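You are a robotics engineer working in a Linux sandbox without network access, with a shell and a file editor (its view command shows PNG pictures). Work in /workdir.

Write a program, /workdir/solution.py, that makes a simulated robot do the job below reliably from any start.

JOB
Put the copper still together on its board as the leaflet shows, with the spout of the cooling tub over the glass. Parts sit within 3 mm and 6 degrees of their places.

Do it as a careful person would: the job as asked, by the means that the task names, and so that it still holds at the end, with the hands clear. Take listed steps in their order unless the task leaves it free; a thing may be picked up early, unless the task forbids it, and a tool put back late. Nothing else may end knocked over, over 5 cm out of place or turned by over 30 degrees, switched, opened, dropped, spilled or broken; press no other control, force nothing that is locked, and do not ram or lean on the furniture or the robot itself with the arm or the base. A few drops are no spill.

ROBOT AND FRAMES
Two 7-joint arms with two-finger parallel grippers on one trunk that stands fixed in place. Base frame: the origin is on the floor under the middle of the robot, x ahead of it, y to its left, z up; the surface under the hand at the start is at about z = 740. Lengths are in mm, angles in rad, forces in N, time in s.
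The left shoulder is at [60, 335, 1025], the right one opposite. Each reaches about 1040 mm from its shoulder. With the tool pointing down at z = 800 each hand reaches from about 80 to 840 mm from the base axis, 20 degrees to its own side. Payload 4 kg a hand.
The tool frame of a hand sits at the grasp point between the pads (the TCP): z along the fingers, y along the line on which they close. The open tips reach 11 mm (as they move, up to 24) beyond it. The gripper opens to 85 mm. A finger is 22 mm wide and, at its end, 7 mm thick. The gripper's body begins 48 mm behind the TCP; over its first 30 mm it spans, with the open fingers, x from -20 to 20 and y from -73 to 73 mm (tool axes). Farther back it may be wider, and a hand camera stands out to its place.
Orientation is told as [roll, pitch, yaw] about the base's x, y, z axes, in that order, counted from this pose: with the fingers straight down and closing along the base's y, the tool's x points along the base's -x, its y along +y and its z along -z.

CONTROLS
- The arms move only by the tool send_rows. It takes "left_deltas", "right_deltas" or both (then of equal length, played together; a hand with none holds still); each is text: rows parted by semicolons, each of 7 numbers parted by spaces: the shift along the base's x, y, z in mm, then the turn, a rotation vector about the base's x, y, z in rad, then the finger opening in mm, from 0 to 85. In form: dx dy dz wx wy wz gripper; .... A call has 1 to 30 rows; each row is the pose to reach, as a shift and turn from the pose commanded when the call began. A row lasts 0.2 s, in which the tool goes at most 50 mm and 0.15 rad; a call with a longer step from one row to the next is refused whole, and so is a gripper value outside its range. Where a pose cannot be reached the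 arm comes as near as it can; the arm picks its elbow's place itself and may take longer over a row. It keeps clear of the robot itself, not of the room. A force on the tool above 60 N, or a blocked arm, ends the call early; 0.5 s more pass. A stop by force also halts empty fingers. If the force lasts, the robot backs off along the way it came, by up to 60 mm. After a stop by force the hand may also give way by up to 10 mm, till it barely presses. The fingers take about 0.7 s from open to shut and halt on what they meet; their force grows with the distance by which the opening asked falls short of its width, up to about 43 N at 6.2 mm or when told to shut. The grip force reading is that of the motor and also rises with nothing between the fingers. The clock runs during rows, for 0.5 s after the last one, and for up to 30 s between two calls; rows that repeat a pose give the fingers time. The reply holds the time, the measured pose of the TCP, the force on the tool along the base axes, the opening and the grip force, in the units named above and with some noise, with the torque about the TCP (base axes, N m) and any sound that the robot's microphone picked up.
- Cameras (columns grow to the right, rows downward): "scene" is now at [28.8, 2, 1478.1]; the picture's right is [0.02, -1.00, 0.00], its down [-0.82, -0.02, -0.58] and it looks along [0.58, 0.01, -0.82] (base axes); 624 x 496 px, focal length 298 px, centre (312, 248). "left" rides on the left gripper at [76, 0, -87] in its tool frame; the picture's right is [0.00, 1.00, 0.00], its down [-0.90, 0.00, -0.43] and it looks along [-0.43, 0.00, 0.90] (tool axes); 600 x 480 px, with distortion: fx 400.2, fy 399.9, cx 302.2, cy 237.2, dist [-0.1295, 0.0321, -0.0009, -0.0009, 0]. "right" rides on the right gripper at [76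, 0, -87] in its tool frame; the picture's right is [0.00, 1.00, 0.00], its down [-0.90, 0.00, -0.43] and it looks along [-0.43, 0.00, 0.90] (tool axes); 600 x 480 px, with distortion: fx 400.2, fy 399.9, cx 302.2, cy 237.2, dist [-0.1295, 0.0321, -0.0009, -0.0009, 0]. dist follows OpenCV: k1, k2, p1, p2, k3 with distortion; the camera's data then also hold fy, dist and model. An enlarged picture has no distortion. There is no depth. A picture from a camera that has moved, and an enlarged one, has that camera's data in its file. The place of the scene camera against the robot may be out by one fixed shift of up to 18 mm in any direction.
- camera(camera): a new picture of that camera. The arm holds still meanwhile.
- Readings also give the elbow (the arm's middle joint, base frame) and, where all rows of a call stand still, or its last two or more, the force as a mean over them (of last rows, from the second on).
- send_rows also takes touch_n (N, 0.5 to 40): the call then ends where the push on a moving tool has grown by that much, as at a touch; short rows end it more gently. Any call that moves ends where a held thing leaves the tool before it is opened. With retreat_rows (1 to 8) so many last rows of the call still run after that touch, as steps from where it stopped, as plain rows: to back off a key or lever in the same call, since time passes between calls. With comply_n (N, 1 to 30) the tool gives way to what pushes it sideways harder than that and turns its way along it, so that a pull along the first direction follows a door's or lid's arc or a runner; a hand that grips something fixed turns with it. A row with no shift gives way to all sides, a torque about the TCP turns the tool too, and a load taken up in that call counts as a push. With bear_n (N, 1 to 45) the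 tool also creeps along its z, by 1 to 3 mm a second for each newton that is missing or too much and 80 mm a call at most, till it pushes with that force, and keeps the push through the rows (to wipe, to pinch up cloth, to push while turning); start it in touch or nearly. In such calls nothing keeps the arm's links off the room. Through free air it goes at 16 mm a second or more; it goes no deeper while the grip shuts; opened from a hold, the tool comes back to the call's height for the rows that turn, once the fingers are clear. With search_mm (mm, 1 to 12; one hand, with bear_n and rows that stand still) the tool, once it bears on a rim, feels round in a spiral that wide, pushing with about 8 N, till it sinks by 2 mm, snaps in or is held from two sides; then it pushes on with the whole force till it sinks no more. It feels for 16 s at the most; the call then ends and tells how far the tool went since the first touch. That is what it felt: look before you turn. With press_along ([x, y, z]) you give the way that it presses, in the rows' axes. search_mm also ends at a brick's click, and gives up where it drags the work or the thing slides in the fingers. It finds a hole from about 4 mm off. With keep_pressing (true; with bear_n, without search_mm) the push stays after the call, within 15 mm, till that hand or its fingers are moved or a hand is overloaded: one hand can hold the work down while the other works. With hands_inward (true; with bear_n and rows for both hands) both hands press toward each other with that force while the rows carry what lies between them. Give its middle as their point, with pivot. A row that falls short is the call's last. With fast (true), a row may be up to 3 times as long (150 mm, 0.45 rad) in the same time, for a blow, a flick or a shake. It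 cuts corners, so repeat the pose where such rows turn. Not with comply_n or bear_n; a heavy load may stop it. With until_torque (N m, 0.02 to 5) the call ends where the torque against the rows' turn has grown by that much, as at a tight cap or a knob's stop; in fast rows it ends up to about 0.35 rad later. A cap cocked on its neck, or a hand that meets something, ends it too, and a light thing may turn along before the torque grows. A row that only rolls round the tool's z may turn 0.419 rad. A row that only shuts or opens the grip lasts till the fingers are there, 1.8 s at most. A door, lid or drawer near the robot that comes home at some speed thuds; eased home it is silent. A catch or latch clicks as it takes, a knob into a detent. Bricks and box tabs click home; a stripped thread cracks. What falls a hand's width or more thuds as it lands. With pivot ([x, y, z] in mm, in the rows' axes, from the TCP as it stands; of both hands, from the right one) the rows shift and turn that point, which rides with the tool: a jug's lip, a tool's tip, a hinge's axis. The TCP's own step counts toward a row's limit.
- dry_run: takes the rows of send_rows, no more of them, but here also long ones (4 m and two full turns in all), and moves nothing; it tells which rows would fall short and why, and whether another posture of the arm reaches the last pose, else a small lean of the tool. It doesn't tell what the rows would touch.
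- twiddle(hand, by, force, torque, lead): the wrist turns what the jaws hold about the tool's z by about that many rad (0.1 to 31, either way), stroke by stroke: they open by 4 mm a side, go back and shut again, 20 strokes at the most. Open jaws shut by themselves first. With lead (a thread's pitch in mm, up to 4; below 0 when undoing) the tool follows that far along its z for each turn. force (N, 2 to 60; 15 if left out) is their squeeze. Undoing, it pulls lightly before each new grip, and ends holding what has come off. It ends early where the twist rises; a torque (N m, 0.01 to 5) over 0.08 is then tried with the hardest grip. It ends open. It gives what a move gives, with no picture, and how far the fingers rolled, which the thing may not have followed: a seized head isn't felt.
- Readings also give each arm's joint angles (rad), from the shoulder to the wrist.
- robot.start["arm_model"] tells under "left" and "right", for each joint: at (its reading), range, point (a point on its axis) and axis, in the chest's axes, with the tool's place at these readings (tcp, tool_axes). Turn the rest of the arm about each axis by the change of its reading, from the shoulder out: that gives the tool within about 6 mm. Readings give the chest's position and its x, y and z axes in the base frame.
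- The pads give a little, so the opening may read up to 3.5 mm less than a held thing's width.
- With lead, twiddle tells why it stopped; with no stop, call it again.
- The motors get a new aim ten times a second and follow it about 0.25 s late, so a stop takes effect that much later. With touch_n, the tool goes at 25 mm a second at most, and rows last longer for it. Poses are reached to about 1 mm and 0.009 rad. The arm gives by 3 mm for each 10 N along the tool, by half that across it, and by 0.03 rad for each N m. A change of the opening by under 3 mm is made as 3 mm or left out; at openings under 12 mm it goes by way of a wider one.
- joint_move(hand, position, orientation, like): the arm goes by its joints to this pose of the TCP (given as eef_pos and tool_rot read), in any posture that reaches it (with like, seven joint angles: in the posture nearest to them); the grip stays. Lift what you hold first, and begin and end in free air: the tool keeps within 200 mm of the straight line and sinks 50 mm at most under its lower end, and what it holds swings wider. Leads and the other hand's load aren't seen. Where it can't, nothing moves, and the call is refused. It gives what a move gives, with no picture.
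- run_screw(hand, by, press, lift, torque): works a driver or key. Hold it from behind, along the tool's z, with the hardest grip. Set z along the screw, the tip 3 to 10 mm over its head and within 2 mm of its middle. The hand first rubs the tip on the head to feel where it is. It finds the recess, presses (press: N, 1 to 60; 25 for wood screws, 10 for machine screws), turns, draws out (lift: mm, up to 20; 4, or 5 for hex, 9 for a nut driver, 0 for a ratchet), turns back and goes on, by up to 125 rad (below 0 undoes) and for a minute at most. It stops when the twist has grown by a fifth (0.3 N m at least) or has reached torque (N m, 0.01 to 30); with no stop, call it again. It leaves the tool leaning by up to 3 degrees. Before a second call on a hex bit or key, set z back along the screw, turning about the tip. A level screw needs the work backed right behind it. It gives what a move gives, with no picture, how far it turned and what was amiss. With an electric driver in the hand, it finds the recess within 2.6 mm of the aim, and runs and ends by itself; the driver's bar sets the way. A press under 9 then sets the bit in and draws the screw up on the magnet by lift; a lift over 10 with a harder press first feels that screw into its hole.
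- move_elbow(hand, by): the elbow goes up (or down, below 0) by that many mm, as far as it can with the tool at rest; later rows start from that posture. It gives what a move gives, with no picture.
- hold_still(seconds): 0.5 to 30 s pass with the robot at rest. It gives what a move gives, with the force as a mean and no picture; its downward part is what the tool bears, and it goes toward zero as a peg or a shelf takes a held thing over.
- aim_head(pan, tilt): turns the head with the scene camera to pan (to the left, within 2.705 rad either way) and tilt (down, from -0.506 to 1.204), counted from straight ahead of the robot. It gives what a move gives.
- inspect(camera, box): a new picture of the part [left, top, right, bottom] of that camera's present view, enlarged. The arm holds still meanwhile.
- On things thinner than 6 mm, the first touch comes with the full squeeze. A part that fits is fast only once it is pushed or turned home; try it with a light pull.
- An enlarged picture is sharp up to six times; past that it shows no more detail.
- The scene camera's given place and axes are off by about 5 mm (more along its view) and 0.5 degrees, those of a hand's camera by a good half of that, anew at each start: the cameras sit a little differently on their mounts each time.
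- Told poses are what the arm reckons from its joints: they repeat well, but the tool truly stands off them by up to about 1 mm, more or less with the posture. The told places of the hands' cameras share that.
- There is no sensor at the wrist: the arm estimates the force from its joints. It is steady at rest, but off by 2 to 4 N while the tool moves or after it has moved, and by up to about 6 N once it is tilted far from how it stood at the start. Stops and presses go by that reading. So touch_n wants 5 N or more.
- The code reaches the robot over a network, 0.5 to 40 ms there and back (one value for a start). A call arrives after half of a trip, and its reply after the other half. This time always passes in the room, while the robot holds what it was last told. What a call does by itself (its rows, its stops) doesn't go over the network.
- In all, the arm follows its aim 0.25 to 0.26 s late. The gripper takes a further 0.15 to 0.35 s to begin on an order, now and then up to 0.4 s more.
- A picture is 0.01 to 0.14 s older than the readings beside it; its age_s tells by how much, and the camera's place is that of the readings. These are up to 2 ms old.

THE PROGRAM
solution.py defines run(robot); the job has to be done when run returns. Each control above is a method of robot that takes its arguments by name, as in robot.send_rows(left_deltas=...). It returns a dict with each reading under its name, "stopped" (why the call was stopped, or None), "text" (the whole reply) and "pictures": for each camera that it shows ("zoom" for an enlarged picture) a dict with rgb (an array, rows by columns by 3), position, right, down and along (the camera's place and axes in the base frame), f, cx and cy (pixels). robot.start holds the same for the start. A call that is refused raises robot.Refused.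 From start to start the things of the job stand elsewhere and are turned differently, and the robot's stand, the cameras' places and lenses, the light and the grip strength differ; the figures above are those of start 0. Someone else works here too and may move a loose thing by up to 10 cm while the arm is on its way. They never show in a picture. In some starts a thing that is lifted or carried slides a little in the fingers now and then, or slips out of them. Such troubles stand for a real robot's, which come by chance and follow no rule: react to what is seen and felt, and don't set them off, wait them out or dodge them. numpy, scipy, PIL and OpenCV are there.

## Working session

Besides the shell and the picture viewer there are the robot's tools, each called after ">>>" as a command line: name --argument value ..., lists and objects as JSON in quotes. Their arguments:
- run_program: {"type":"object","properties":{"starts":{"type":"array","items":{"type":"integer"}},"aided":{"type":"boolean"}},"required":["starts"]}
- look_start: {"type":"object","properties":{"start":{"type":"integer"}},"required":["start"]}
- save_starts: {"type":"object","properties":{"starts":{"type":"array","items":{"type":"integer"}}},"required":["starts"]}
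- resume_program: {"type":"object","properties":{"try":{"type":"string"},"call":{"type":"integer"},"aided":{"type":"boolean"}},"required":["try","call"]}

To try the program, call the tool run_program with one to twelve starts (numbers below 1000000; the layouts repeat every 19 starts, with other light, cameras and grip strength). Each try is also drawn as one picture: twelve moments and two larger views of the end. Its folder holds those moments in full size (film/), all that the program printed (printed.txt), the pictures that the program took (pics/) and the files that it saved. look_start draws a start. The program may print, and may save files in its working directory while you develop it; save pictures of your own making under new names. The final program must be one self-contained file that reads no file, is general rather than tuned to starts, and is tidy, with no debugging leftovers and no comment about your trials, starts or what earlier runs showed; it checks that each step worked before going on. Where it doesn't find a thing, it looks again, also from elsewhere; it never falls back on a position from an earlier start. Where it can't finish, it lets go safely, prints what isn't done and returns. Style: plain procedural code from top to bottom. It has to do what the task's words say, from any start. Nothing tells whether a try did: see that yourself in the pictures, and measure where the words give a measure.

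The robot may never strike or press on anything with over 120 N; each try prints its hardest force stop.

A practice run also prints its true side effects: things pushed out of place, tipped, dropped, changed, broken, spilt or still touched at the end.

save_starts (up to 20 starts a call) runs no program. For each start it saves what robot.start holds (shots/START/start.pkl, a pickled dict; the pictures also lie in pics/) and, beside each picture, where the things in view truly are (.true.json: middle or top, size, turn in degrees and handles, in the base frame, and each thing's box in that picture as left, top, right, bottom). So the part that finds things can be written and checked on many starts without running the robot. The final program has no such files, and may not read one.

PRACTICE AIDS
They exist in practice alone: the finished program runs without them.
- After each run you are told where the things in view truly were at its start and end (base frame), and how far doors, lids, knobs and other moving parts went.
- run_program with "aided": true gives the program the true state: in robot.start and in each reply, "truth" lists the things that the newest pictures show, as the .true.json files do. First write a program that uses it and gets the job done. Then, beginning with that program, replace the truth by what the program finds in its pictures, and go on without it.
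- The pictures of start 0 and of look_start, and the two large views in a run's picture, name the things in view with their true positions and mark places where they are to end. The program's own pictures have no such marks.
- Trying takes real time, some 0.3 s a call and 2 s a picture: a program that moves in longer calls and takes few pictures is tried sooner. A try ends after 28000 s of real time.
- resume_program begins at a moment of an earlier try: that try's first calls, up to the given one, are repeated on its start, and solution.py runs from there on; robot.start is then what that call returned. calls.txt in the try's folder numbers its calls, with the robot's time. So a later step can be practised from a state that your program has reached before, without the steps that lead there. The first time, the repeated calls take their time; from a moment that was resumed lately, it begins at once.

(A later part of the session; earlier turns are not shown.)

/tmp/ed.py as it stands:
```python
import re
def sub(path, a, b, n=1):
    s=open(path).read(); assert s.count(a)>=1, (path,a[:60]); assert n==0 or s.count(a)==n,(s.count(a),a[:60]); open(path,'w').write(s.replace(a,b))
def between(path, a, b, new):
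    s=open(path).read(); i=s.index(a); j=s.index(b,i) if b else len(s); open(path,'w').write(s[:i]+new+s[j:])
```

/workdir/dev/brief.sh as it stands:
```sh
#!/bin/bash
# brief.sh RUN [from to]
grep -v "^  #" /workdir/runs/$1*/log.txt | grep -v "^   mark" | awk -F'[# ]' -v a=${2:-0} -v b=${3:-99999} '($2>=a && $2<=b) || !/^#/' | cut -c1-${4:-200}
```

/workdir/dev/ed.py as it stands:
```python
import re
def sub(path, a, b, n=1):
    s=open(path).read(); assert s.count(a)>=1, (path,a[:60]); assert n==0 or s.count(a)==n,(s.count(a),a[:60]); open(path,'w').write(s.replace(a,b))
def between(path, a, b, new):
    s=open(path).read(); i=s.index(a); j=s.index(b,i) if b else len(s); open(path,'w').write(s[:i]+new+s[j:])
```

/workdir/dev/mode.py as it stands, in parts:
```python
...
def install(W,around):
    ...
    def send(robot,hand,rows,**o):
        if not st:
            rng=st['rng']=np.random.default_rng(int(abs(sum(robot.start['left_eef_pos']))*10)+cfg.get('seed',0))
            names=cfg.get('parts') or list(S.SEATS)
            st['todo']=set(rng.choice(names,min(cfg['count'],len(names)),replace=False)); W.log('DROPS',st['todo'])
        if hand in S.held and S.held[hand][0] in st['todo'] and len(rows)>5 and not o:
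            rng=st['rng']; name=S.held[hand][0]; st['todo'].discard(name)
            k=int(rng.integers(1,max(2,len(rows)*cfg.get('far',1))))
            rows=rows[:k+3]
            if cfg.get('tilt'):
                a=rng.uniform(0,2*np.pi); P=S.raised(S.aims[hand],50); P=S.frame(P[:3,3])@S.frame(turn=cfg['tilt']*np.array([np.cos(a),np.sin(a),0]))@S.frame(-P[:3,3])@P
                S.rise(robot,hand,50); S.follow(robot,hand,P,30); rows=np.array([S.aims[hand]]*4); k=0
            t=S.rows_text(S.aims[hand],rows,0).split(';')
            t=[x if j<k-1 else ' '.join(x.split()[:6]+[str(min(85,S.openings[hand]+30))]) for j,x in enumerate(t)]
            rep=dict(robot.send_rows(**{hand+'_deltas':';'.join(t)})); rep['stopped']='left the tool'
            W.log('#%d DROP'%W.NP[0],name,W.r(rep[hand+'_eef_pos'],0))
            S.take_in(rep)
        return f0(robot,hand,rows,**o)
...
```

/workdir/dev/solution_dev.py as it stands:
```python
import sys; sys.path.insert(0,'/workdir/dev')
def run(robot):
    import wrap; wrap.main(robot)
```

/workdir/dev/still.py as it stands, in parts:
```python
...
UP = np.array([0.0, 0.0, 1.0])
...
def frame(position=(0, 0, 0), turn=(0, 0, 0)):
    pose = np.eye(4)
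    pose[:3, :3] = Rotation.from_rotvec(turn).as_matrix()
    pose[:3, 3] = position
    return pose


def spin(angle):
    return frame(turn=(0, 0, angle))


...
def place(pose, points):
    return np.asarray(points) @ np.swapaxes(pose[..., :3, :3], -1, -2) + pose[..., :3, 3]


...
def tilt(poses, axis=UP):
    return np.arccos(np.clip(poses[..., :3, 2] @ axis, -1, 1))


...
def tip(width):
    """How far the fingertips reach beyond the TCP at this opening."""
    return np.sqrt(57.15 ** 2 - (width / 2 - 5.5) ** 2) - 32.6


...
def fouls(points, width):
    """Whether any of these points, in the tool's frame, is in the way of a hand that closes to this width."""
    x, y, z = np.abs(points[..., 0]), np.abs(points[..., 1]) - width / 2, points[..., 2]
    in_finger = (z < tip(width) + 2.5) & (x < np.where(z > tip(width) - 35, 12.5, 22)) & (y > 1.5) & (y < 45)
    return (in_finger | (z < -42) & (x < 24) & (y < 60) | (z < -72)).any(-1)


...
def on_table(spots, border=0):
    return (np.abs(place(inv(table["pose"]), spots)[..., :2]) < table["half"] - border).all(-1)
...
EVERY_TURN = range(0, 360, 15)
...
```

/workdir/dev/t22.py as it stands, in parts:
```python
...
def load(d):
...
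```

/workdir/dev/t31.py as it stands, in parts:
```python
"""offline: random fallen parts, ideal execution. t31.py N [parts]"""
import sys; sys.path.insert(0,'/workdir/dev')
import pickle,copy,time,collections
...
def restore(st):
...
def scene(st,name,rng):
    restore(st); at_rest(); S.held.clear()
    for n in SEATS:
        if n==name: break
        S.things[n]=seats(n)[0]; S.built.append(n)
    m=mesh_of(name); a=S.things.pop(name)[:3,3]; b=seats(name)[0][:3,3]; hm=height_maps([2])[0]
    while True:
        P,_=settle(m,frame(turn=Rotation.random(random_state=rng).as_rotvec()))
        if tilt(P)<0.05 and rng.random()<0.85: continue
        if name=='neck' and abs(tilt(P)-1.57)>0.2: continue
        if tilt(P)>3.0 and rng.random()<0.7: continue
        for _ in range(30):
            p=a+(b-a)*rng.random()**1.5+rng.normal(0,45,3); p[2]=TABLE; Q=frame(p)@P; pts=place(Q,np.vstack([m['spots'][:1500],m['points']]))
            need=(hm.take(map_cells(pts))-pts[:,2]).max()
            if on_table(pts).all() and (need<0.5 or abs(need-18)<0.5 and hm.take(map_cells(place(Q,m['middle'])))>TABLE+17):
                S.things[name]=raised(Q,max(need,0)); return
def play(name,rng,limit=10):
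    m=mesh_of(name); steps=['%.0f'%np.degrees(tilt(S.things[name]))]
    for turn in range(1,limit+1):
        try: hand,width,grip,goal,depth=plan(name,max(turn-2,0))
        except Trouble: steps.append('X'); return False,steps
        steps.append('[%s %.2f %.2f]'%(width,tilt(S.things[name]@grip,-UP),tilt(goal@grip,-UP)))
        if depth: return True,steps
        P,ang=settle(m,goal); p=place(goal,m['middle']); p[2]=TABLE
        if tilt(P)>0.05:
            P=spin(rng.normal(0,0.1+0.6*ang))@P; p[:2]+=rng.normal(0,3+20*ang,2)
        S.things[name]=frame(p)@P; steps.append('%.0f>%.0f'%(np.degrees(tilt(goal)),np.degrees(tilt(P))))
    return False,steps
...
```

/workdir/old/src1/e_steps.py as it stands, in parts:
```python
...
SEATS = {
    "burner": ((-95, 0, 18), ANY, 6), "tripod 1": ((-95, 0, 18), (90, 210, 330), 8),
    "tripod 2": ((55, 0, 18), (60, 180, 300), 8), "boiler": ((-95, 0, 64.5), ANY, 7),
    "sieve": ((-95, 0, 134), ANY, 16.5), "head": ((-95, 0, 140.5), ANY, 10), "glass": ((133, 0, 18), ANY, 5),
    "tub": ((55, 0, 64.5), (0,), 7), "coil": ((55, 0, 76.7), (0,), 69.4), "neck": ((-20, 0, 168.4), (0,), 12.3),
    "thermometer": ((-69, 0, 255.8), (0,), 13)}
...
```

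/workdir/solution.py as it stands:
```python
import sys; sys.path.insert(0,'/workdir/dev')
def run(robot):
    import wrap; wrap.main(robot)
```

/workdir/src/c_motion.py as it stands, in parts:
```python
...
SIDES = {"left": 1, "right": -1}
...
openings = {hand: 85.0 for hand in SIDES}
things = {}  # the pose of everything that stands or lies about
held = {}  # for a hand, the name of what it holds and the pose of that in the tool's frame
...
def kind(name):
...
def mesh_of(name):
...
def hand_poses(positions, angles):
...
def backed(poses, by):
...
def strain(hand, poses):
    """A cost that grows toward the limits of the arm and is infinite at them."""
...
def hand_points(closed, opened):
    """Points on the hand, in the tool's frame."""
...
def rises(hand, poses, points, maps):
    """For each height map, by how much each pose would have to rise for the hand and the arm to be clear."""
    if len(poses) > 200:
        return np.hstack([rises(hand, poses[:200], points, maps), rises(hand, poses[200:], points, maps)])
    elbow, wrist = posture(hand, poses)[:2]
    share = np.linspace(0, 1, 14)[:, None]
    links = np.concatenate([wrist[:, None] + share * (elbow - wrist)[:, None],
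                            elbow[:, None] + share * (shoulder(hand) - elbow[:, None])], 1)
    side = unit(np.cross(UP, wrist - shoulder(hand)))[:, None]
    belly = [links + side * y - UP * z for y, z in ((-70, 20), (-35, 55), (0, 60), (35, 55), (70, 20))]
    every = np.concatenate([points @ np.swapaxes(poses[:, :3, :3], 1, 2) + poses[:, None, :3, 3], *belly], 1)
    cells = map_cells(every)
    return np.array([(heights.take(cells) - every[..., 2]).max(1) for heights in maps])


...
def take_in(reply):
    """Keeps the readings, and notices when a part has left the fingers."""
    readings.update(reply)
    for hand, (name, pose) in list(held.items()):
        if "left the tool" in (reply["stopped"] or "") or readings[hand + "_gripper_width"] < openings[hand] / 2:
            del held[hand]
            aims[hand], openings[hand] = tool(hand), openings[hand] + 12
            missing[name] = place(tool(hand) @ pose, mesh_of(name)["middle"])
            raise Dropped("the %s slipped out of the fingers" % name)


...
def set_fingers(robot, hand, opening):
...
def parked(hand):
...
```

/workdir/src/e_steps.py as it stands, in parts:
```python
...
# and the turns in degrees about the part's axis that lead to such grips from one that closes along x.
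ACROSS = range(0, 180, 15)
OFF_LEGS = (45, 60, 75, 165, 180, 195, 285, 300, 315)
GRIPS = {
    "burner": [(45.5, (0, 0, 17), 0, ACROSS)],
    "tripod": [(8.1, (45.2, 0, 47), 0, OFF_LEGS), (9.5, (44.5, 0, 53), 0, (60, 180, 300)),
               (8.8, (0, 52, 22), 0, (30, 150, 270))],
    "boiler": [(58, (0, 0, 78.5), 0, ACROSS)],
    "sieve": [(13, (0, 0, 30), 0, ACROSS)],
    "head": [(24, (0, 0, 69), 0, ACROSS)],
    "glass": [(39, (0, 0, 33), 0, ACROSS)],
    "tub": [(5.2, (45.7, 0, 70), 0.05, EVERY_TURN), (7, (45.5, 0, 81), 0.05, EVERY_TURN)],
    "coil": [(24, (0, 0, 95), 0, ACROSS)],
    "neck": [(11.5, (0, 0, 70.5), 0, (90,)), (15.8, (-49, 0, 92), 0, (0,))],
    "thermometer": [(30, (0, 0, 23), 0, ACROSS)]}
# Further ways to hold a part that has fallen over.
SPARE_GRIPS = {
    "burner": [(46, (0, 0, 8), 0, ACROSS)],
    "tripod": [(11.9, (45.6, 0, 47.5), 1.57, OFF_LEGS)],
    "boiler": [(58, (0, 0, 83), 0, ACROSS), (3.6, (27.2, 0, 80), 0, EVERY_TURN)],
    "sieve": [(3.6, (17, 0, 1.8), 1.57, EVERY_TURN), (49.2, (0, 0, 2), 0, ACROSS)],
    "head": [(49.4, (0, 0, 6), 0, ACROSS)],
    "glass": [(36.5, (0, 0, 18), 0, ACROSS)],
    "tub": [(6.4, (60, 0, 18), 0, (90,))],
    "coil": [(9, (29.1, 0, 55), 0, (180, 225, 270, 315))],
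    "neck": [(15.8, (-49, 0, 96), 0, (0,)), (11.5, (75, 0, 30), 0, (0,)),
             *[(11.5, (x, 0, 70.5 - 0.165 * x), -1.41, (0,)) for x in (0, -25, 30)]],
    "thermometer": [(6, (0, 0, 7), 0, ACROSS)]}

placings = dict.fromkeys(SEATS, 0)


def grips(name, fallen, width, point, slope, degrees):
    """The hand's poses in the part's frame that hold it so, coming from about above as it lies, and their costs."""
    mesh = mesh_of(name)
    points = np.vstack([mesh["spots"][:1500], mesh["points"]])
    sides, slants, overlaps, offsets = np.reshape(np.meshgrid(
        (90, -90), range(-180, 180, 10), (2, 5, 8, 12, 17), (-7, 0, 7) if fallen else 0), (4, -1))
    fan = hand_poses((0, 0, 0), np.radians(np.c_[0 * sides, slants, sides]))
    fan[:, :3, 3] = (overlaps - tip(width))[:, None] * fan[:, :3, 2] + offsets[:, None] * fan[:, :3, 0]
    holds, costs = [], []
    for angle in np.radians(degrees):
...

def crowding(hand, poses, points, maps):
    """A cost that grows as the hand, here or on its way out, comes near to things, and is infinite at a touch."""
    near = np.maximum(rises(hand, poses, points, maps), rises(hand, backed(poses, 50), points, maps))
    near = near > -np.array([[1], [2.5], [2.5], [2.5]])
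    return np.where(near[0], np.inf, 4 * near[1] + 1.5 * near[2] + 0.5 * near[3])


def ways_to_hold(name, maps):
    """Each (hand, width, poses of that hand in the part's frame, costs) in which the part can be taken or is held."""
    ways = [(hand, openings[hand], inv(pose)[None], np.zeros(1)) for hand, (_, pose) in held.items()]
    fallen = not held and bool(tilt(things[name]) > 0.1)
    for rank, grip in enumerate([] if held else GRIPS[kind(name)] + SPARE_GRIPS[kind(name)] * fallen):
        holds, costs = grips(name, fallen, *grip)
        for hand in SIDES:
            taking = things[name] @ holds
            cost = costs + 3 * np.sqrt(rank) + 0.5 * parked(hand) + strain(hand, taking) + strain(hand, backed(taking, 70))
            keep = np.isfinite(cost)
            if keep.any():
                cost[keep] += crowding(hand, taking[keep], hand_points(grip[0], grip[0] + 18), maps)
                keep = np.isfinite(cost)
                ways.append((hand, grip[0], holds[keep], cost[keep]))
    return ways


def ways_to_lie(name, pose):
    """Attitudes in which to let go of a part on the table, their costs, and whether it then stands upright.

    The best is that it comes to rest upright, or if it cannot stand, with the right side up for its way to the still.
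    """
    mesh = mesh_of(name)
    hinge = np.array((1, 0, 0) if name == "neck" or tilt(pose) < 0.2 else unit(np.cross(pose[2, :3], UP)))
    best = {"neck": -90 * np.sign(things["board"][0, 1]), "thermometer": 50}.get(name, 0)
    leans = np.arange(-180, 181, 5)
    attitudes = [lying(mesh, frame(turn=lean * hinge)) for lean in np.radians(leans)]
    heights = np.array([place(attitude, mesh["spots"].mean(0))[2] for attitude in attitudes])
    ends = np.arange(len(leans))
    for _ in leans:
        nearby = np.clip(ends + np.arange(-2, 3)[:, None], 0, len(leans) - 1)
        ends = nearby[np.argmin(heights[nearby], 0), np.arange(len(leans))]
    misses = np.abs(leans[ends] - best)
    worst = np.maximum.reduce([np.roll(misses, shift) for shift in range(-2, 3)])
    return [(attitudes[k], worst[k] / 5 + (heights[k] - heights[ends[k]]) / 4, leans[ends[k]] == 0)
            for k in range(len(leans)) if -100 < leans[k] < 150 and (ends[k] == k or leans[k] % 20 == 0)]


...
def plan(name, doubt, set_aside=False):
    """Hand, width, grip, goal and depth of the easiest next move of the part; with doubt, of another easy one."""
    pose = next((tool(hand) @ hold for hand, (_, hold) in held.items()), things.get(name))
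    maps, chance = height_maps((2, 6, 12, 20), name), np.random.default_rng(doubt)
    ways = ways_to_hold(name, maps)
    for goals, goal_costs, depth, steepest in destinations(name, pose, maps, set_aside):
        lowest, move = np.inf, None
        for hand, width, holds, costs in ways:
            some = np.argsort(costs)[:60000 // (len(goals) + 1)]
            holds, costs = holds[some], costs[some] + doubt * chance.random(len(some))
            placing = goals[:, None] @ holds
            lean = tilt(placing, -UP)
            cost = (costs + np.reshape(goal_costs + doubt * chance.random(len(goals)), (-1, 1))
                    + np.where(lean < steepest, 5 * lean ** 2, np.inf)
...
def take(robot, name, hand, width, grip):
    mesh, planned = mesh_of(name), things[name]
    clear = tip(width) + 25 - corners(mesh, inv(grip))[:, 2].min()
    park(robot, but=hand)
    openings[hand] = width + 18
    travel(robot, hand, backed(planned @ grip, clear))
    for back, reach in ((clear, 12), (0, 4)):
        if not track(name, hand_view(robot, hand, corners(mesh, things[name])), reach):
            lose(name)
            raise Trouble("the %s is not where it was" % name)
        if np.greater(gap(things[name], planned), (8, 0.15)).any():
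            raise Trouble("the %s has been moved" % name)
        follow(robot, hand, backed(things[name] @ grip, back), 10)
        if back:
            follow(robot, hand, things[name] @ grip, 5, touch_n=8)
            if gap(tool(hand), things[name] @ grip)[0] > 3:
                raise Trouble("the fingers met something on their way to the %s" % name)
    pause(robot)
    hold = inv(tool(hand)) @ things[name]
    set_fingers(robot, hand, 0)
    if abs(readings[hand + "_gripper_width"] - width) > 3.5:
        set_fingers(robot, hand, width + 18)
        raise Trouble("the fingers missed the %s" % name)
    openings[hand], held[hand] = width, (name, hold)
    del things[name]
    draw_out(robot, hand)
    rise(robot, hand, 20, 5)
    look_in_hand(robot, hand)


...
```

View /workdir/pics/c.png

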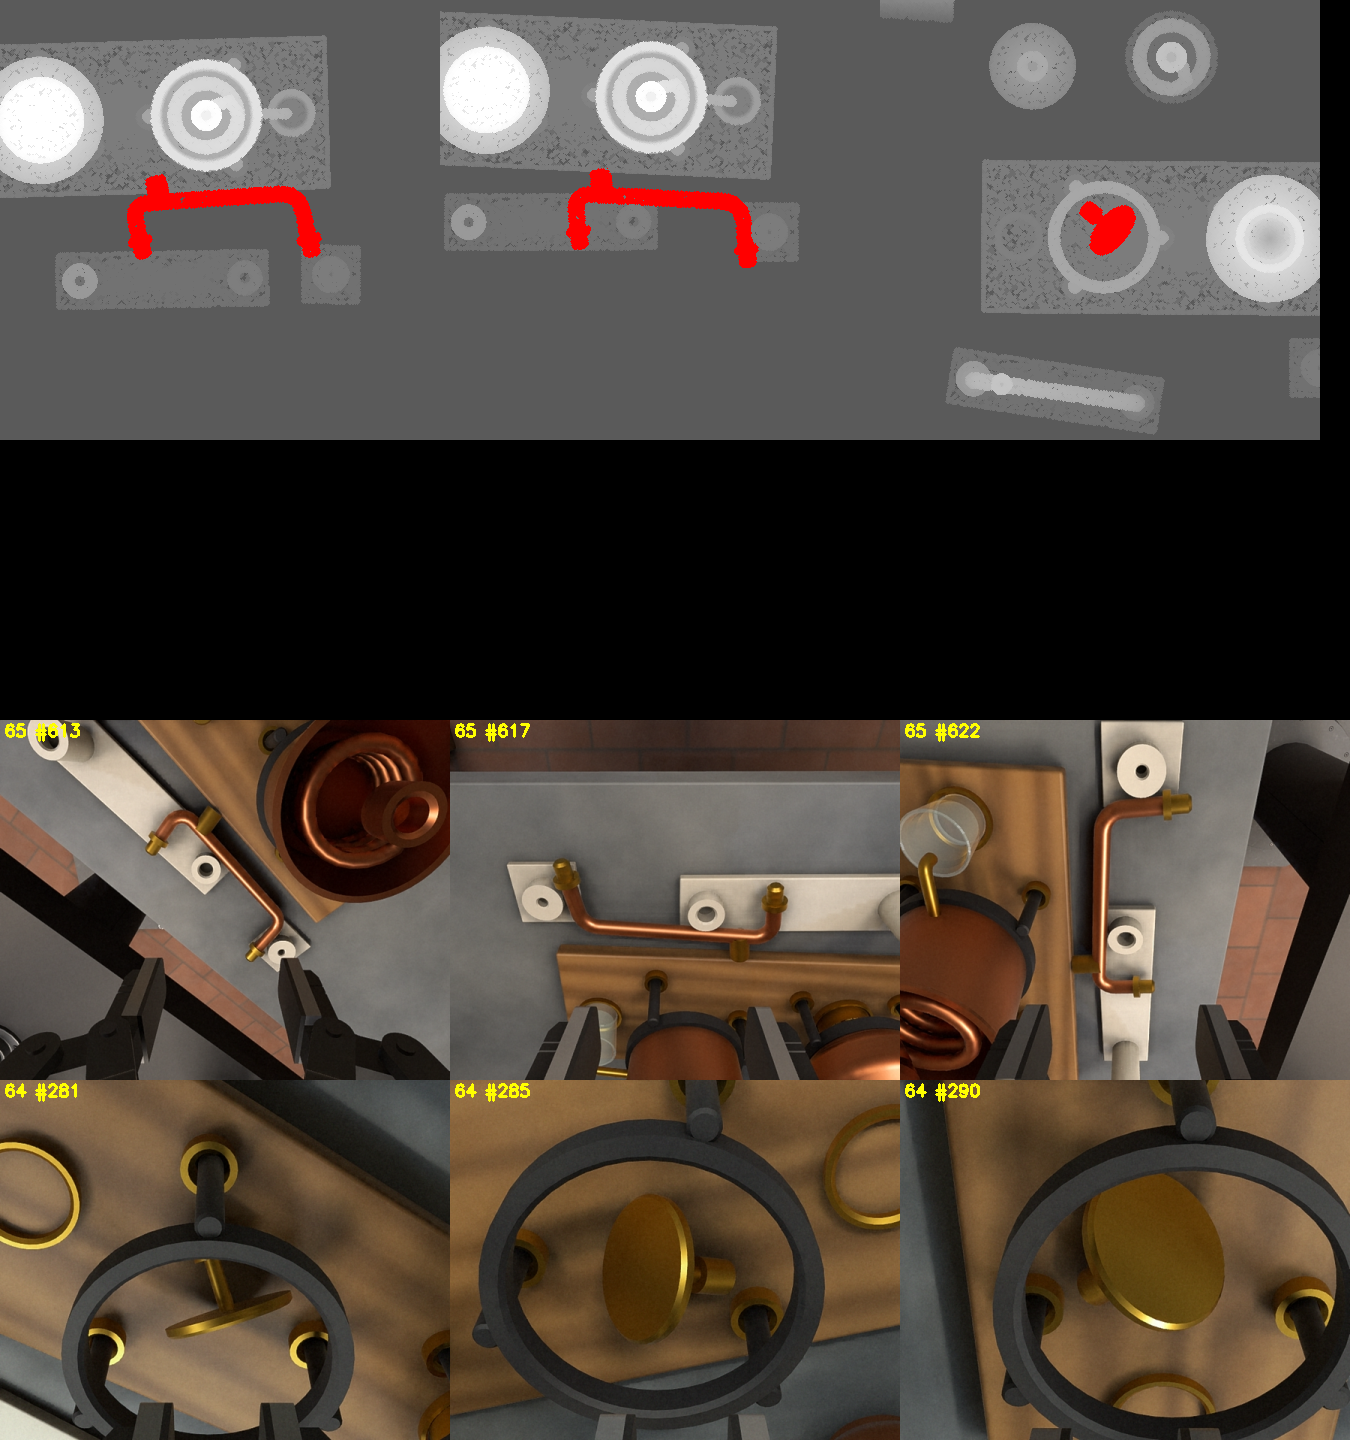

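```bash
cd /workdir && cat > /tmp/e3.py <<'E'
import sys; sys.path.insert(0,'/workdir/dev')
from ed import *
p='/workdir/src/e_steps.py'
between(p,'ACROSS = range','def crowding','''ACROSS = range(0, 180, 15)
GRIPS = {
    "burner": [(45.5, (0, 0, 17), 0, ACROSS)],
    "tripod": [(8.1, (45.2, 0, 47), 0, (45, 60, 75, 165, 180, 195, 285, 300, 315)),
               (9.5, (44.5, 0, 53), 0, (60, 180, 300)), (8.8, (0, 52, 22), 0, (30, 150, 270))],
    "boiler": [(58, (0, 0, 78.5), 0, ACROSS), (58, (0, 0, 83), 0, ACROSS)],
    "sieve": [(13, (0, 0, 30), 0, ACROSS), (3.6, (17, 0, 1.8), 1.57, EVERY_TURN)],
    "head": [(24, (0, 0, 69), 0, ACROSS)],
    "glass": [(39, (0, 0, 33), 0, ACROSS)],
    "tub": [(5.2, (45.7, 0, 70), 0.05, EVERY_TURN), (7, (45.5, 0, 81), 0.05, EVERY_TURN)],
    "coil": [(24, (0, 0, 95), 0, ACROSS)],
    "neck": [(11.5, (0, 0, 70.5), 0, (90,)), (15.8, (-49, 0, 92), 0, (0,)), (11.5, (0, 0, 70.5), -1.41, (0,)),
             (11.5, (75, 0, 30), 0, (0,)), (15.8, (-49, 0, 96), 0, (0,))],
    "thermometer": [(30, (0, 0, 23), 0, ACROSS)]}
GAPE = 12  # how much wider than a part the fingers are on their way to it

placings = dict.fromkeys(SEATS, 0)


def pinches(name, awkward, chance):
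    """Each (width, frames between the pads that close along x, cost) in which the part may be gripped.

    A part that lies awkwardly may also be gripped across any two opposite faces.
    """
    found = [(width, [spin(angle) @ frame(point, (0, slope, 0)) for angle in np.radians(degrees)], 3 * min(rank, 2))
             for rank, (width, point, slope, degrees) in enumerate(GRIPS[kind(name)])]
    mesh, others = mesh_of(name), {}
    spots, normals = mesh["spots"], mesh["normals"][mesh["spot_quads"]]
    for k in chance.permutation(np.flatnonzero(np.abs(normals @ things[name][2, :3]) < 0.6))[:120 * awkward]:
        depth, aside = (spots[k] - spots) @ normals[k], norm(np.cross(spots[k] - spots, normals[k]), axis=1)
        behind = depth[(normals @ normals[k] < -0.97) & (aside < 3) & (depth > 3) & (depth < 77)]
        if len(behind):
            width, turn = chance.choice(behind), Rotation.align_vectors(normals[k], (1, 0, 0))[0].as_rotvec()
            others.setdefault(2 * round(width / 2), []).append(frame(spots[k] - width / 2 * normals[k], turn))
    return found + [(width, frames, 9) for width, frames in others.items()]


def grips(name, awkward, width, frames):
    """The hand's poses in the part's frame for these pinches, coming from about above as it lies, and their costs."""
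    sides, slants, overlaps, offsets = np.reshape(np.meshgrid(
        (90, -90), range(-180, 180, 10), (2, 5, 8, 12, 17), (-7, 0, 7) if awkward else 0), (4, -1))
    fan = hand_poses((0, 0, 0), np.radians(np.c_[0 * sides, slants, sides]))
    fan[:, :3, 3] = (overlaps - tip(width))[:, None] * fan[:, :3, 2] + offsets[:, None] * fan[:, :3, 0]
    holds = np.array(frames)[:, None] @ fan
    lean, skew = tilt(things[name] @ holds, -UP), (things[name] @ holds)[..., 2, 1]
    keep = (lean < 1.25) & (np.abs(skew) < 0.6)
    return holds[keep], (6 / overlaps + np.abs(offsets) / 5 + 4 * lean ** 2 + 8 * skew ** 2)[keep]


''')
between(p,'def ways_to_hold','def ways_to_lie','''def ways_to_hold(name, maps, awkward, chance):
    """Each (hand, width, poses of that hand in the part's frame, costs) in which the part can be taken."""
    mesh, ways = mesh_of(name), []
    body = np.vstack([mesh["spots"][:1500], mesh["points"]])
    for width, frames, price in pinches(name, awkward, chance):
        every, prices = grips(name, awkward, width, frames)
        points = hand_points(width, min(width + GAPE, 85))
        for hand in SIDES:
            poses = things[name] @ every
            costs = price + prices + 0.5 * parked(hand) + strain(hand, poses) + strain(hand, backed(poses, 70))
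            some = np.flatnonzero(np.isfinite(costs))
            some = some[rises(hand, poses[some], points[::15], maps[:1])[0] < -1]
            some = some[[not fouls(place(inv(hold), body), width) for hold in every[some]]]
            costs = costs[some] + crowding(hand, poses[some], points, maps)
            if np.isfinite(costs).any():
                ways.append((hand, width, every[some][np.isfinite(costs)], costs[np.isfinite(costs)]))
    return sorted(ways, key=lambda way: way[3].min())[:12]


''')
sub(p,"    ways = ways_to_hold(name, maps)\n","""    if held:
        ways = [(hand, openings[hand], inv(hold)[None], np.zeros(1)) for hand, (_, hold) in held.items()]
    else:
        ways = ways_to_hold(name, maps, doubt > 0 or tilt(pose) > 0.1, chance)
""")
sub(p,"openings[hand] = width + 18","openings[hand] = min(width + GAPE, 85)")
sub(p,"        set_fingers(robot, hand, width + 18)\n","        set_fingers(robot, hand, min(width + GAPE, 85))\n")
p='/workdir/src/c_motion.py'
between(p,'    if len(poses) > 200:','    elbow, wrist = posture','''    if len(poses) > 200:
        return np.hstack([rises(hand, some, points, maps) for some in np.array_split(poses, len(poses) // 100)])
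''')
sub(p,"openings[hand] + 12","min(openings[hand] + 12, 85)")
E
python /tmp/e3.py && dev/mk.sh && export OMP_NUM_THREADS=1 && cat > /tmp/t.py <<'E'
import sys; sys.path.insert(0,'/workdir/dev')
from t31 import *
for k,n in ((61,533),(65,622),(64,290)):
    st=[s for s in pickle.load(open('/workdir/dev/states_021_start%d.pkl'%k,'rb')) if s['n']==n][0]; restore(st); t0=time.time()
    print(k,play(st['args'][0],np.random.default_rng(0)),time.time()-t0)
for st in pickle.load(open('/workdir/dev/states_021_start61.pkl','rb')):
    if st['what']=='plan' and not st['held'] and st['n']<500:
        restore(st); t0=time.time(); n=st['args'][0]; h,w,g,goal,d=plan(n,0); print(n,h,w,'%.1f'%place(g,(0,0,tip(w)))[2],'%.2f'%tilt(goal@g,-UP),'%.1fs'%(time.time()-t0))
E
python /tmp/t.py; dev/brief.sh 021_start61 | grep PLAN | cut -c1-80 | awk 'NR%2'
```

```text
61 (True, ['83', '[11.5 0.05 1.40]']) 1.5639116764068604
65 (True, ['96', '[18 0.10 0.37]', '80>93', '[15.8 0.92 0.70]']) 5.660598993301392
64 (True, ['119', '[4 0.52 0.54]', '60>0', '[13 0.00 0.00]']) 3.1962621212005615
burner left 45.5 12.1 0.17 0.2s
tripod 1 left 8.1 30.3 0.17 0.5s
tripod 2 right 8.1 30.0 0.00 0.3s
tripod 2 right 8.1 30.0 0.00 0.6s
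boiler left 58 66.5 0.00 0.7s
sieve left 13 22.1 0.17 0.6s
sieve left 13 22.1 0.17 0.5s
head left 24 61.0 0.00 0.3s
glass right 39 21.0 0.00 0.6s
tub right 5.2 53.0 0.05 0.7s
coil right 24 78.0 0.00 0.5s
neck right 11.5 53.5 0.00 0.2s
#61 PLAN burner 0 left 45.5 depth 6 tipz 12.1 lean [0.17, 0.17] span/bend/roll/t
#97 PLAN tripod 1 0 left 8.1 depth 8 tipz 30.3 lean [0.17, 0.17] span/bend/roll/
#134 PLAN tripod 2 0 right 8.1 depth 8 tipz 30.0 lean [0.0, 0.0] span/bend/roll/
#178 PLAN tripod 2 0 right 8.1 depth 8 tipz 30.0 lean [0.0, 0.0] span/bend/roll/
#216 PLAN boiler 0 left 58 depth 7 tipz 66.5 lean [0.0, 0.0] span/bend/roll/twis
#251 PLAN sieve 0 left 13 depth 16.5 tipz 22.1 lean [0.17, 0.17] span/bend/roll/
#291 PLAN sieve 0 left 13 depth 16.5 tipz 22.1 lean [0.17, 0.17] span/bend/roll/
#331 PLAN head 0 left 24 depth 10 tipz 61.0 lean [0.0, 0.0] span/bend/roll/twist
#369 PLAN glass 0 right 39 depth 5 tipz 21.0 lean [0.0, 0.0] span/bend/roll/twis
#404 PLAN tub 0 right 5.2 depth 7 tipz 53.0 lean [0.05, 0.05] span/bend/roll/twi
#448 PLAN coil 0 right 24 depth 69.4 tipz 78.0 lean [0.0, 0.0] span/bend/roll/tw
#483 PLAN neck 0 right 11.5 depth 12.3 tipz 53.5 lean [0.0, 0.0] span/bend/roll/
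```

```bash
cd /workdir && python - <<'E'
import sys; sys.path.insert(0,'dev')
from ed import *
sub('dev/t31.py',"            if on_table(pts).all() and","            if name=='neck' and need>1: continue\n            if on_table(pts).all() and")
sub('dev/t31.py',"        except Trouble: steps.append('X'); return False,steps","        except Trouble:\n            steps.append('X')\n            if steps.count('X')>2: return False,steps\n            continue")
sub('dev/t31.py',"max(turn-2,0)","turn-1")
E
export OMP_NUM_THREADS=1; (python dev/t31.py 24 burner "tripod 2" boiler sieve head > /tmp/a.log 2>&1 &); python dev/t31.py 24 glass tub coil neck thermometer > /tmp/b.log 2>&1; sleep 5; cat /tmp/a.log /tmp/b.log | cut -c1-170
```

```text
Still running in the background as job /tmp/bash_jobs.1000/acd00755087a (pid 13800).
```

```bash
cat /tmp/a.log /tmp/b.log | cut -c1-170
```

```text
burner ok 24/24 moves [(1, 4), (2, 19), (3, 1)] 280s
tripod 2 ok 24/24 moves [(1, 20), (2, 4)] 124s
   2 boiler False [546. 292. 808.] [ 0.71 -0.51] 120 X X X
   14 boiler False [647. 301. 808.] [ 0.42 -0.76] 120 X X X
boiler ok 22/24 moves [(1, 8), (2, 13), (3, 1)] 92s
sieve ok 24/24 moves [(1, 1), (2, 23)] 263s
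glass ok 24/24 moves [(1, 15), (2, 8), (3, 1)] 131s
   4 tub False [ 592. -305.  822.] [0. 0.] 180 X X X
   8 tub False [ 664. -302.  784.] [0.92 0.38] 86 X X X
   13 tub False [ 688. -317.  822.] [-0.  0.] 180 X X X
   15 tub False [ 376. -300.  822.] [-0.    0.01] 179 X X X
   18 tub False [ 766. -210.  784.] [ 0.66 -0.75] 86 X X X
tub ok 19/24 moves [(1, 8), (2, 11)] 197s
coil ok 24/24 moves [(1, 1), (2, 23)] 225s
neck ok 24/24 moves [(1, 11), (2, 11), (3, 2)] 117s
   3 thermometer False [348. -82. 759.] [0.42 0.64] 50 X X X
thermometer ok 23/24 moves [(1, 21), (2, 1), (3, 1)] 67s
```

```bash
cd /workdir && echo '{"count":4,"far":0.8,"parts":["neck","thermometer","sieve","glass"]}' > dev/mode.json && sed -i "s/W.log('DROPS',st\['todo'\])/W.log('DROPS',*st['todo'])/" dev/mode.py && cp dev/solution_dev.py solution.py
```

```text
(no output)
```

>>> run_program --starts '[66,67,68,69,70,71]' --aided true

```text
start 66: the program ran to its end; ended at 908 s after 689 calls; force stops 0; side effects: none; picture: runs/022_start66/film.png
truly, at the start (base frame, mm): still board middle [415.0, -14.0, 753.0], turned -90.0 degrees; spirit burner middle [340.0, 442.0, 758.0], turned -91.0 degrees; iron tripod middle [369.0, 235.0, 767.0], turned 10.0 degrees; iron tripod middle [347.0, -472.0, 767.0], turned 77.0 degrees; copper boiler middle [535.0, 361.0, 783.0], turned -160.0 degrees; brass sieve middle [358.0, 351.0, 759.0], turned 64.0 degrees; onion head middle [579.0, 185.0, 777.0], turned -100.0 degrees; tasting glass middle [300.0, -286.0, 762.0], turned 123.0 degrees; cooling tub middle [516.0, -535.0, 781.0], turned -75.0 degrees; copper coil middle [562.0, -168.0, 792.0], turned -100.0 degrees; swan neck middle [273.0, -49.0, 799.0], turned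 -93.0 degrees; dial thermometer middle [536.0, -266.0, 754.0], turned -85.0 degrees; thermometer rest middle [280.0, -210.0, 749.0], turned -90.0 degrees; leaflet middle [766.0, 244.0, 873.0], turned -91.0 degrees; pipe rest middle [273.0, -49.0, 768.0], turned -93.0 degrees
truly, at the end (base frame, mm): 
VERDICT BAD ['thermometer'] burn 0.0/0 trip 1.4/0 trip 0.4/0 boil 2.1/0 siev 1.4

start 67: the program ran to its end; ended at 1450 s after 954 calls; force stops 0; side effects: still neck is still touched; picture: runs/022_start67/film.png
truly, at the start (base frame, mm): still board middle [448.0, 133.0, 753.0], turned -88.0 degrees; spirit burner middle [418.0, 588.0, 758.0], turned -101.0 degrees; iron tripod middle [350.0, 384.0, 767.0], turned -156.0 degrees; iron tripod middle [412.0, -185.0, 767.0], turned 152.0 degrees; copper boiler middle [551.0, 566.0, 783.0], turned -141.0 degrees; brass sieve middle [375.0, 506.0, 759.0], turned -124.0 degrees; onion head middle [595.0, 308.0, 777.0], turned 112.0 degrees; tasting glass middle [513.0, -344.0, 762.0], turned -61.0 degrees; cooling tub middle [571.0, -162.0, 781.0], turned 96.0 degrees; copper coil middle [630.0, 52.0, 792.0], turned -175.0 degrees; swan neck middle [307.0, 127.0, 799.0], turned -97.0 degrees; dial thermometer middle [291.0, -239.0, 754.0], turned -105.0 degrees; thermometer rest middle [330.0, -60.0, 749.0], turned -90.0 degrees; leaflet middle [799.0, 421.0, 873.0], turned -87.0 degrees; pipe rest middle [307.0, 127.0, 768.0], turned -97.0 degrees; cider bottle middle [880.0, -320.0, 890.0], turned -133.0 degrees
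truly, at the end (base frame, mm): still board middle [448.0, 133.0, 753.0], turned -88.0 degrees; spirit burner middle [445.0, 227.0, 776.0], turned -158.0 degrees; iron tripod middle [442.0, 231.0, 785.0], turned 123.0 degrees; iron tripod middle [448.0, 75.0, 785.0], turned -148.0 degrees; copper boiler middle [445.0, 228.0, 847.0], turned 176.0 degrees; brass sieve middle [444.0, 227.0, 892.0], turned -170.0 degrees; onion head middle [444.0, 228.0, 917.0], turned 99.0 degrees; tasting glass middle [453.0, 1.0, 780.0], turned 118.0 degrees; cooling tub middle [451.0, 65.0, 845.0], turned -87.0 degrees; copper coil middle [450.0, 78.0, 868.0], turned -87.0 degrees; swan neck middle [145.0, 41.0, 123.0], turned -24.0 degrees; dial thermometer middle [291.0, -239.0, 754.0], turned -105.0 degrees
VERDICT BAD ['neck', 'thermometer'] burn 1.0/0 trip 0.7/1 trip 1.6/0 boil 0.6/0

start 68: the program ran to its end; ended at 1420 s after 1131 calls; force stops 0; side effects: none; picture: runs/022_start68/film.png
truly, at the start (base frame, mm): still board middle [412.0, -16.0, 753.0], turned -89.0 degrees; spirit burner middle [342.0, 413.0, 758.0], turned 75.0 degrees; iron tripod middle [274.0, 238.0, 767.0], turned 83.0 degrees; iron tripod middle [419.0, -345.0, 767.0], turned -88.0 degrees; copper boiler middle [450.0, 400.0, 783.0], turned 180.0 degrees; brass sieve middle [272.0, 98.0, 759.0], turned 152.0 degrees; onion head middle [548.0, 81.0, 777.0], turned -113.0 degrees; tasting glass middle [398.0, -571.0, 762.0], turned -15.0 degrees; cooling tub middle [611.0, -366.0, 781.0], turned -16.0 degrees; copper coil middle [599.0, -88.0, 792.0], turned -52.0 degrees; swan neck middle [287.0, -55.0, 799.0], turned -85.0 degrees; dial thermometer middle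 [504.0, -290.0, 754.0], turned 167.0 degrees; leaflet middle [753.0, 263.0, 873.0], turned -91.0 degrees; thermometer rest middle [280.0, -210.0, 749.0], turned -90.0 degrees; pipe rest middle [287.0, -55.0, 768.0], turned -85.0 degrees
truly, at the end (base frame, mm): still board middle [412.0, -16.0, 753.0], turned -89.0 degrees; iron tripod middle [408.0, 82.0, 785.0], turned 121.0 degrees; iron tripod middle [417.0, -73.0, 785.0], turned -29.0 degrees; copper boiler middle [410.0, 79.0, 847.0], turned 137.0 degrees; onion head middle [411.0, 78.0, 917.0], turned -114.0 degrees; tasting glass middle [415.0, -150.0, 780.0], turned 54.0 degrees; cooling tub middle [413.0, -84.0, 845.0], turned -90.0 degrees; copper coil middle [414.0, -71.0, 868.0], turned -89.0 degrees; swan neck middle [479.0, -171.0, 787.0], turned 132.0 degrees; dial thermometer middle [504.0, -290.0, 754.0], turned 167.0 degrees; thermometer rest middle [271.0, -231.0, 749.0], turned -112.0 degrees; pipe rest middle [287.0, -55.0, 768.0], turned -85.0 degrees
VERDICT BAD ['neck', 'thermometer'] burn 1.2/0 trip 0.5/0 trip 0.9/0 boil 0.6/0

start 69: the program ran to its end; ended at 808 s after 654 calls; force stops 0; side effects: none; picture: runs/022_start69/film.png
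truly, at the start (base frame, mm): still board middle [511.0, 73.0, 753.0], turned -94.0 degrees; spirit burner middle [630.0, 300.0, 758.0], turned 81.0 degrees; iron tripod middle [388.0, 336.0, 767.0], turned 72.0 degrees; iron tripod middle [493.0, -207.0, 767.0], turned 5.0 degrees; copper boiler middle [517.0, 503.0, 783.0], turned 25.0 degrees; brass sieve middle [665.0, 201.0, 759.0], turned -146.0 degrees; onion head middle [662.0, 55.0, 777.0], turned 9.0 degrees; tasting glass middle [477.0, -375.0, 762.0], turned 81.0 degrees; cooling tub middle [609.0, -383.0, 781.0], turned 83.0 degrees; copper coil middle [639.0, -204.0, 792.0], turned -6.0 degrees; swan neck middle [348.0, 36.0, 799.0], turned -89.0 degrees; dial thermometer middle [658.0, -50.0, 754.0], turned 26.0 degrees; pipe rest middle [348.0, 36.0, 768.0], turned -89.0 degrees; thermometer rest middle [380.0, -110.0, 749.0], turned -90.0 degrees
truly, at the end (base frame, mm): still board middle [511.0, 73.0, 753.0], turned -94.0 degrees; spirit burner middle [517.0, 168.0, 776.0], turned 61.0 degrees; iron tripod middle [515.0, 172.0, 785.0], turned 116.0 degrees; iron tripod middle [508.0, 23.0, 785.0], turned 87.0 degrees; copper boiler middle [517.0, 169.0, 847.0], turned -8.0 degrees; brass sieve middle [517.0, 169.0, 892.0], turned -147.0 degrees; onion head middle [517.0, 169.0, 917.0], turned 20.0 degrees; tasting glass middle [503.0, -59.0, 780.0], turned 41.0 degrees; cooling tub middle [507.0, 5.0, 845.0], turned -93.0 degrees; copper coil middle [508.0, 19.0, 868.0], turned -92.0 degrees; swan neck middle [512.0, 94.0, 957.0], turned -93.0 degrees; dial thermometer middle [514.0, 144.0, 1009.0], turned -96.0 degrees
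VERDICT ok burn 0.7/0 trip 1.4/0 trip 1.4/1 boil 1.5/0 siev 1.7/0 head 1.5/0 gla

start 70: the program ran to its end; ended at 3106 s after 1629 calls; force stops 0; side effects: none; picture: runs/022_start70/film.png
truly, at the start (base frame, mm): still board middle [404.0, 39.0, 753.0], turned -88.0 degrees; spirit burner middle [433.0, 401.0, 758.0], turned -36.0 degrees; iron tripod middle [304.0, 344.0, 767.0], turned 2.0 degrees; iron tripod middle [320.0, -241.0, 767.0], turned -167.0 degrees; copper boiler middle [461.0, 571.0, 783.0], turned -37.0 degrees; brass sieve middle [249.0, 213.0, 759.0], turned 161.0 degrees; onion head middle [585.0, 158.0, 777.0], turned -146.0 degrees; tasting glass middle [353.0, -371.0, 762.0], turned 43.0 degrees; cooling tub middle [542.0, -292.0, 781.0], turned 71.0 degrees; copper coil middle [582.0, -114.0, 792.0], turned 142.0 degrees; swan neck middle [277.0, 67.0, 799.0], turned -87.0 degrees; dial thermometer middle [242.0, -111.0, 754.0], turned -101.0 degrees; thermometer rest middle [280.0, -110.0, 749.0], turned -90.0 degrees; pipe rest middle [277.0, 67.0, 768.0], turned -87.0 degrees
truly, at the end (base frame, mm): still board middle [404.0, 39.0, 753.0], turned -88.0 degrees; spirit burner middle [401.0, 134.0, 776.0], turned -82.0 degrees; iron tripod middle [399.0, 130.0, 785.0], turned -118.0 degrees; iron tripod middle [403.0, -18.0, 785.0], turned -148.0 degrees; copper boiler middle [400.0, 133.0, 847.0], turned -95.0 degrees; onion head middle [400.0, 132.0, 917.0], turned -130.0 degrees; tasting glass middle [409.0, -94.0, 780.0], turned -66.0 degrees; cooling tub middle [407.0, -30.0, 845.0], turned -87.0 degrees; copper coil middle [406.0, -18.0, 868.0], turned -88.0 degrees; swan neck middle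 [403.0, 57.0, 957.0], turned -88.0 degrees
VERDICT BAD ['thermometer'] burn 0.3/0 trip 0.8/0 trip 0.2/0 boil 1.3/0 siev 1.4

start 71: the program ran to its end; ended at 3286 s after 1780 calls; force stops 0; side effects: none; picture: runs/022_start71/film.png
truly, at the start (base frame, mm): still board middle [430.0, -65.0, 753.0], turned 91.0 degrees; spirit burner middle [569.0, 95.0, 758.0], turned -64.0 degrees; iron tripod middle [344.0, 216.0, 767.0], turned -105.0 degrees; iron tripod middle [311.0, -412.0, 767.0], turned 136.0 degrees; copper boiler middle [444.0, 376.0, 783.0], turned -89.0 degrees; brass sieve middle [230.0, 163.0, 759.0], turned 14.0 degrees; onion head middle [489.0, 188.0, 777.0], turned -71.0 degrees; tasting glass middle [513.0, -325.0, 762.0], turned 77.0 degrees; cooling tub middle [351.0, -606.0, 781.0], turned 78.0 degrees; copper coil middle [642.0, -237.0, 792.0], turned 117.0 degrees; swan neck middle [269.0, -52.0, 799.0], turned -82.0 degrees; dial thermometer middle [242.0, -193.0, 754.0], turned -104.0 degrees; thermometer rest middle [280.0, -260.0, 749.0], turned -90.0 degrees; pipe rest middle [269.0, -52.0, 768.0], turned -82.0 degrees; leaflet middle [755.0, 238.0, 873.0], turned -91.0 degrees
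truly, at the end (base frame, mm): still board middle [430.0, -65.0, 753.0], turned 91.0 degrees; spirit burner middle [433.0, -160.0, 776.0], turned -77.0 degrees; iron tripod middle [428.0, -13.0, 785.0], turned -89.0 degrees; iron tripod middle [429.0, -159.0, 785.0], turned -178.0 degrees; copper boiler middle [433.0, -159.0, 847.0], turned -148.0 degrees; onion head middle [432.0, -158.0, 917.0], turned -115.0 degrees; tasting glass middle [426.0, 69.0, 780.0], turned 158.0 degrees; cooling tub middle [428.0, 4.0, 845.0], turned 90.0 degrees; copper coil middle [427.0, -8.0, 868.0], turned 93.0 degrees; swan neck middle [431.0, -83.0, 957.0], turned 92.0 degrees
VERDICT BAD ['thermometer'] burn 1.3/0 trip 1.5/1 trip 1.3/0 boil 1.7/0 siev 2.2
```

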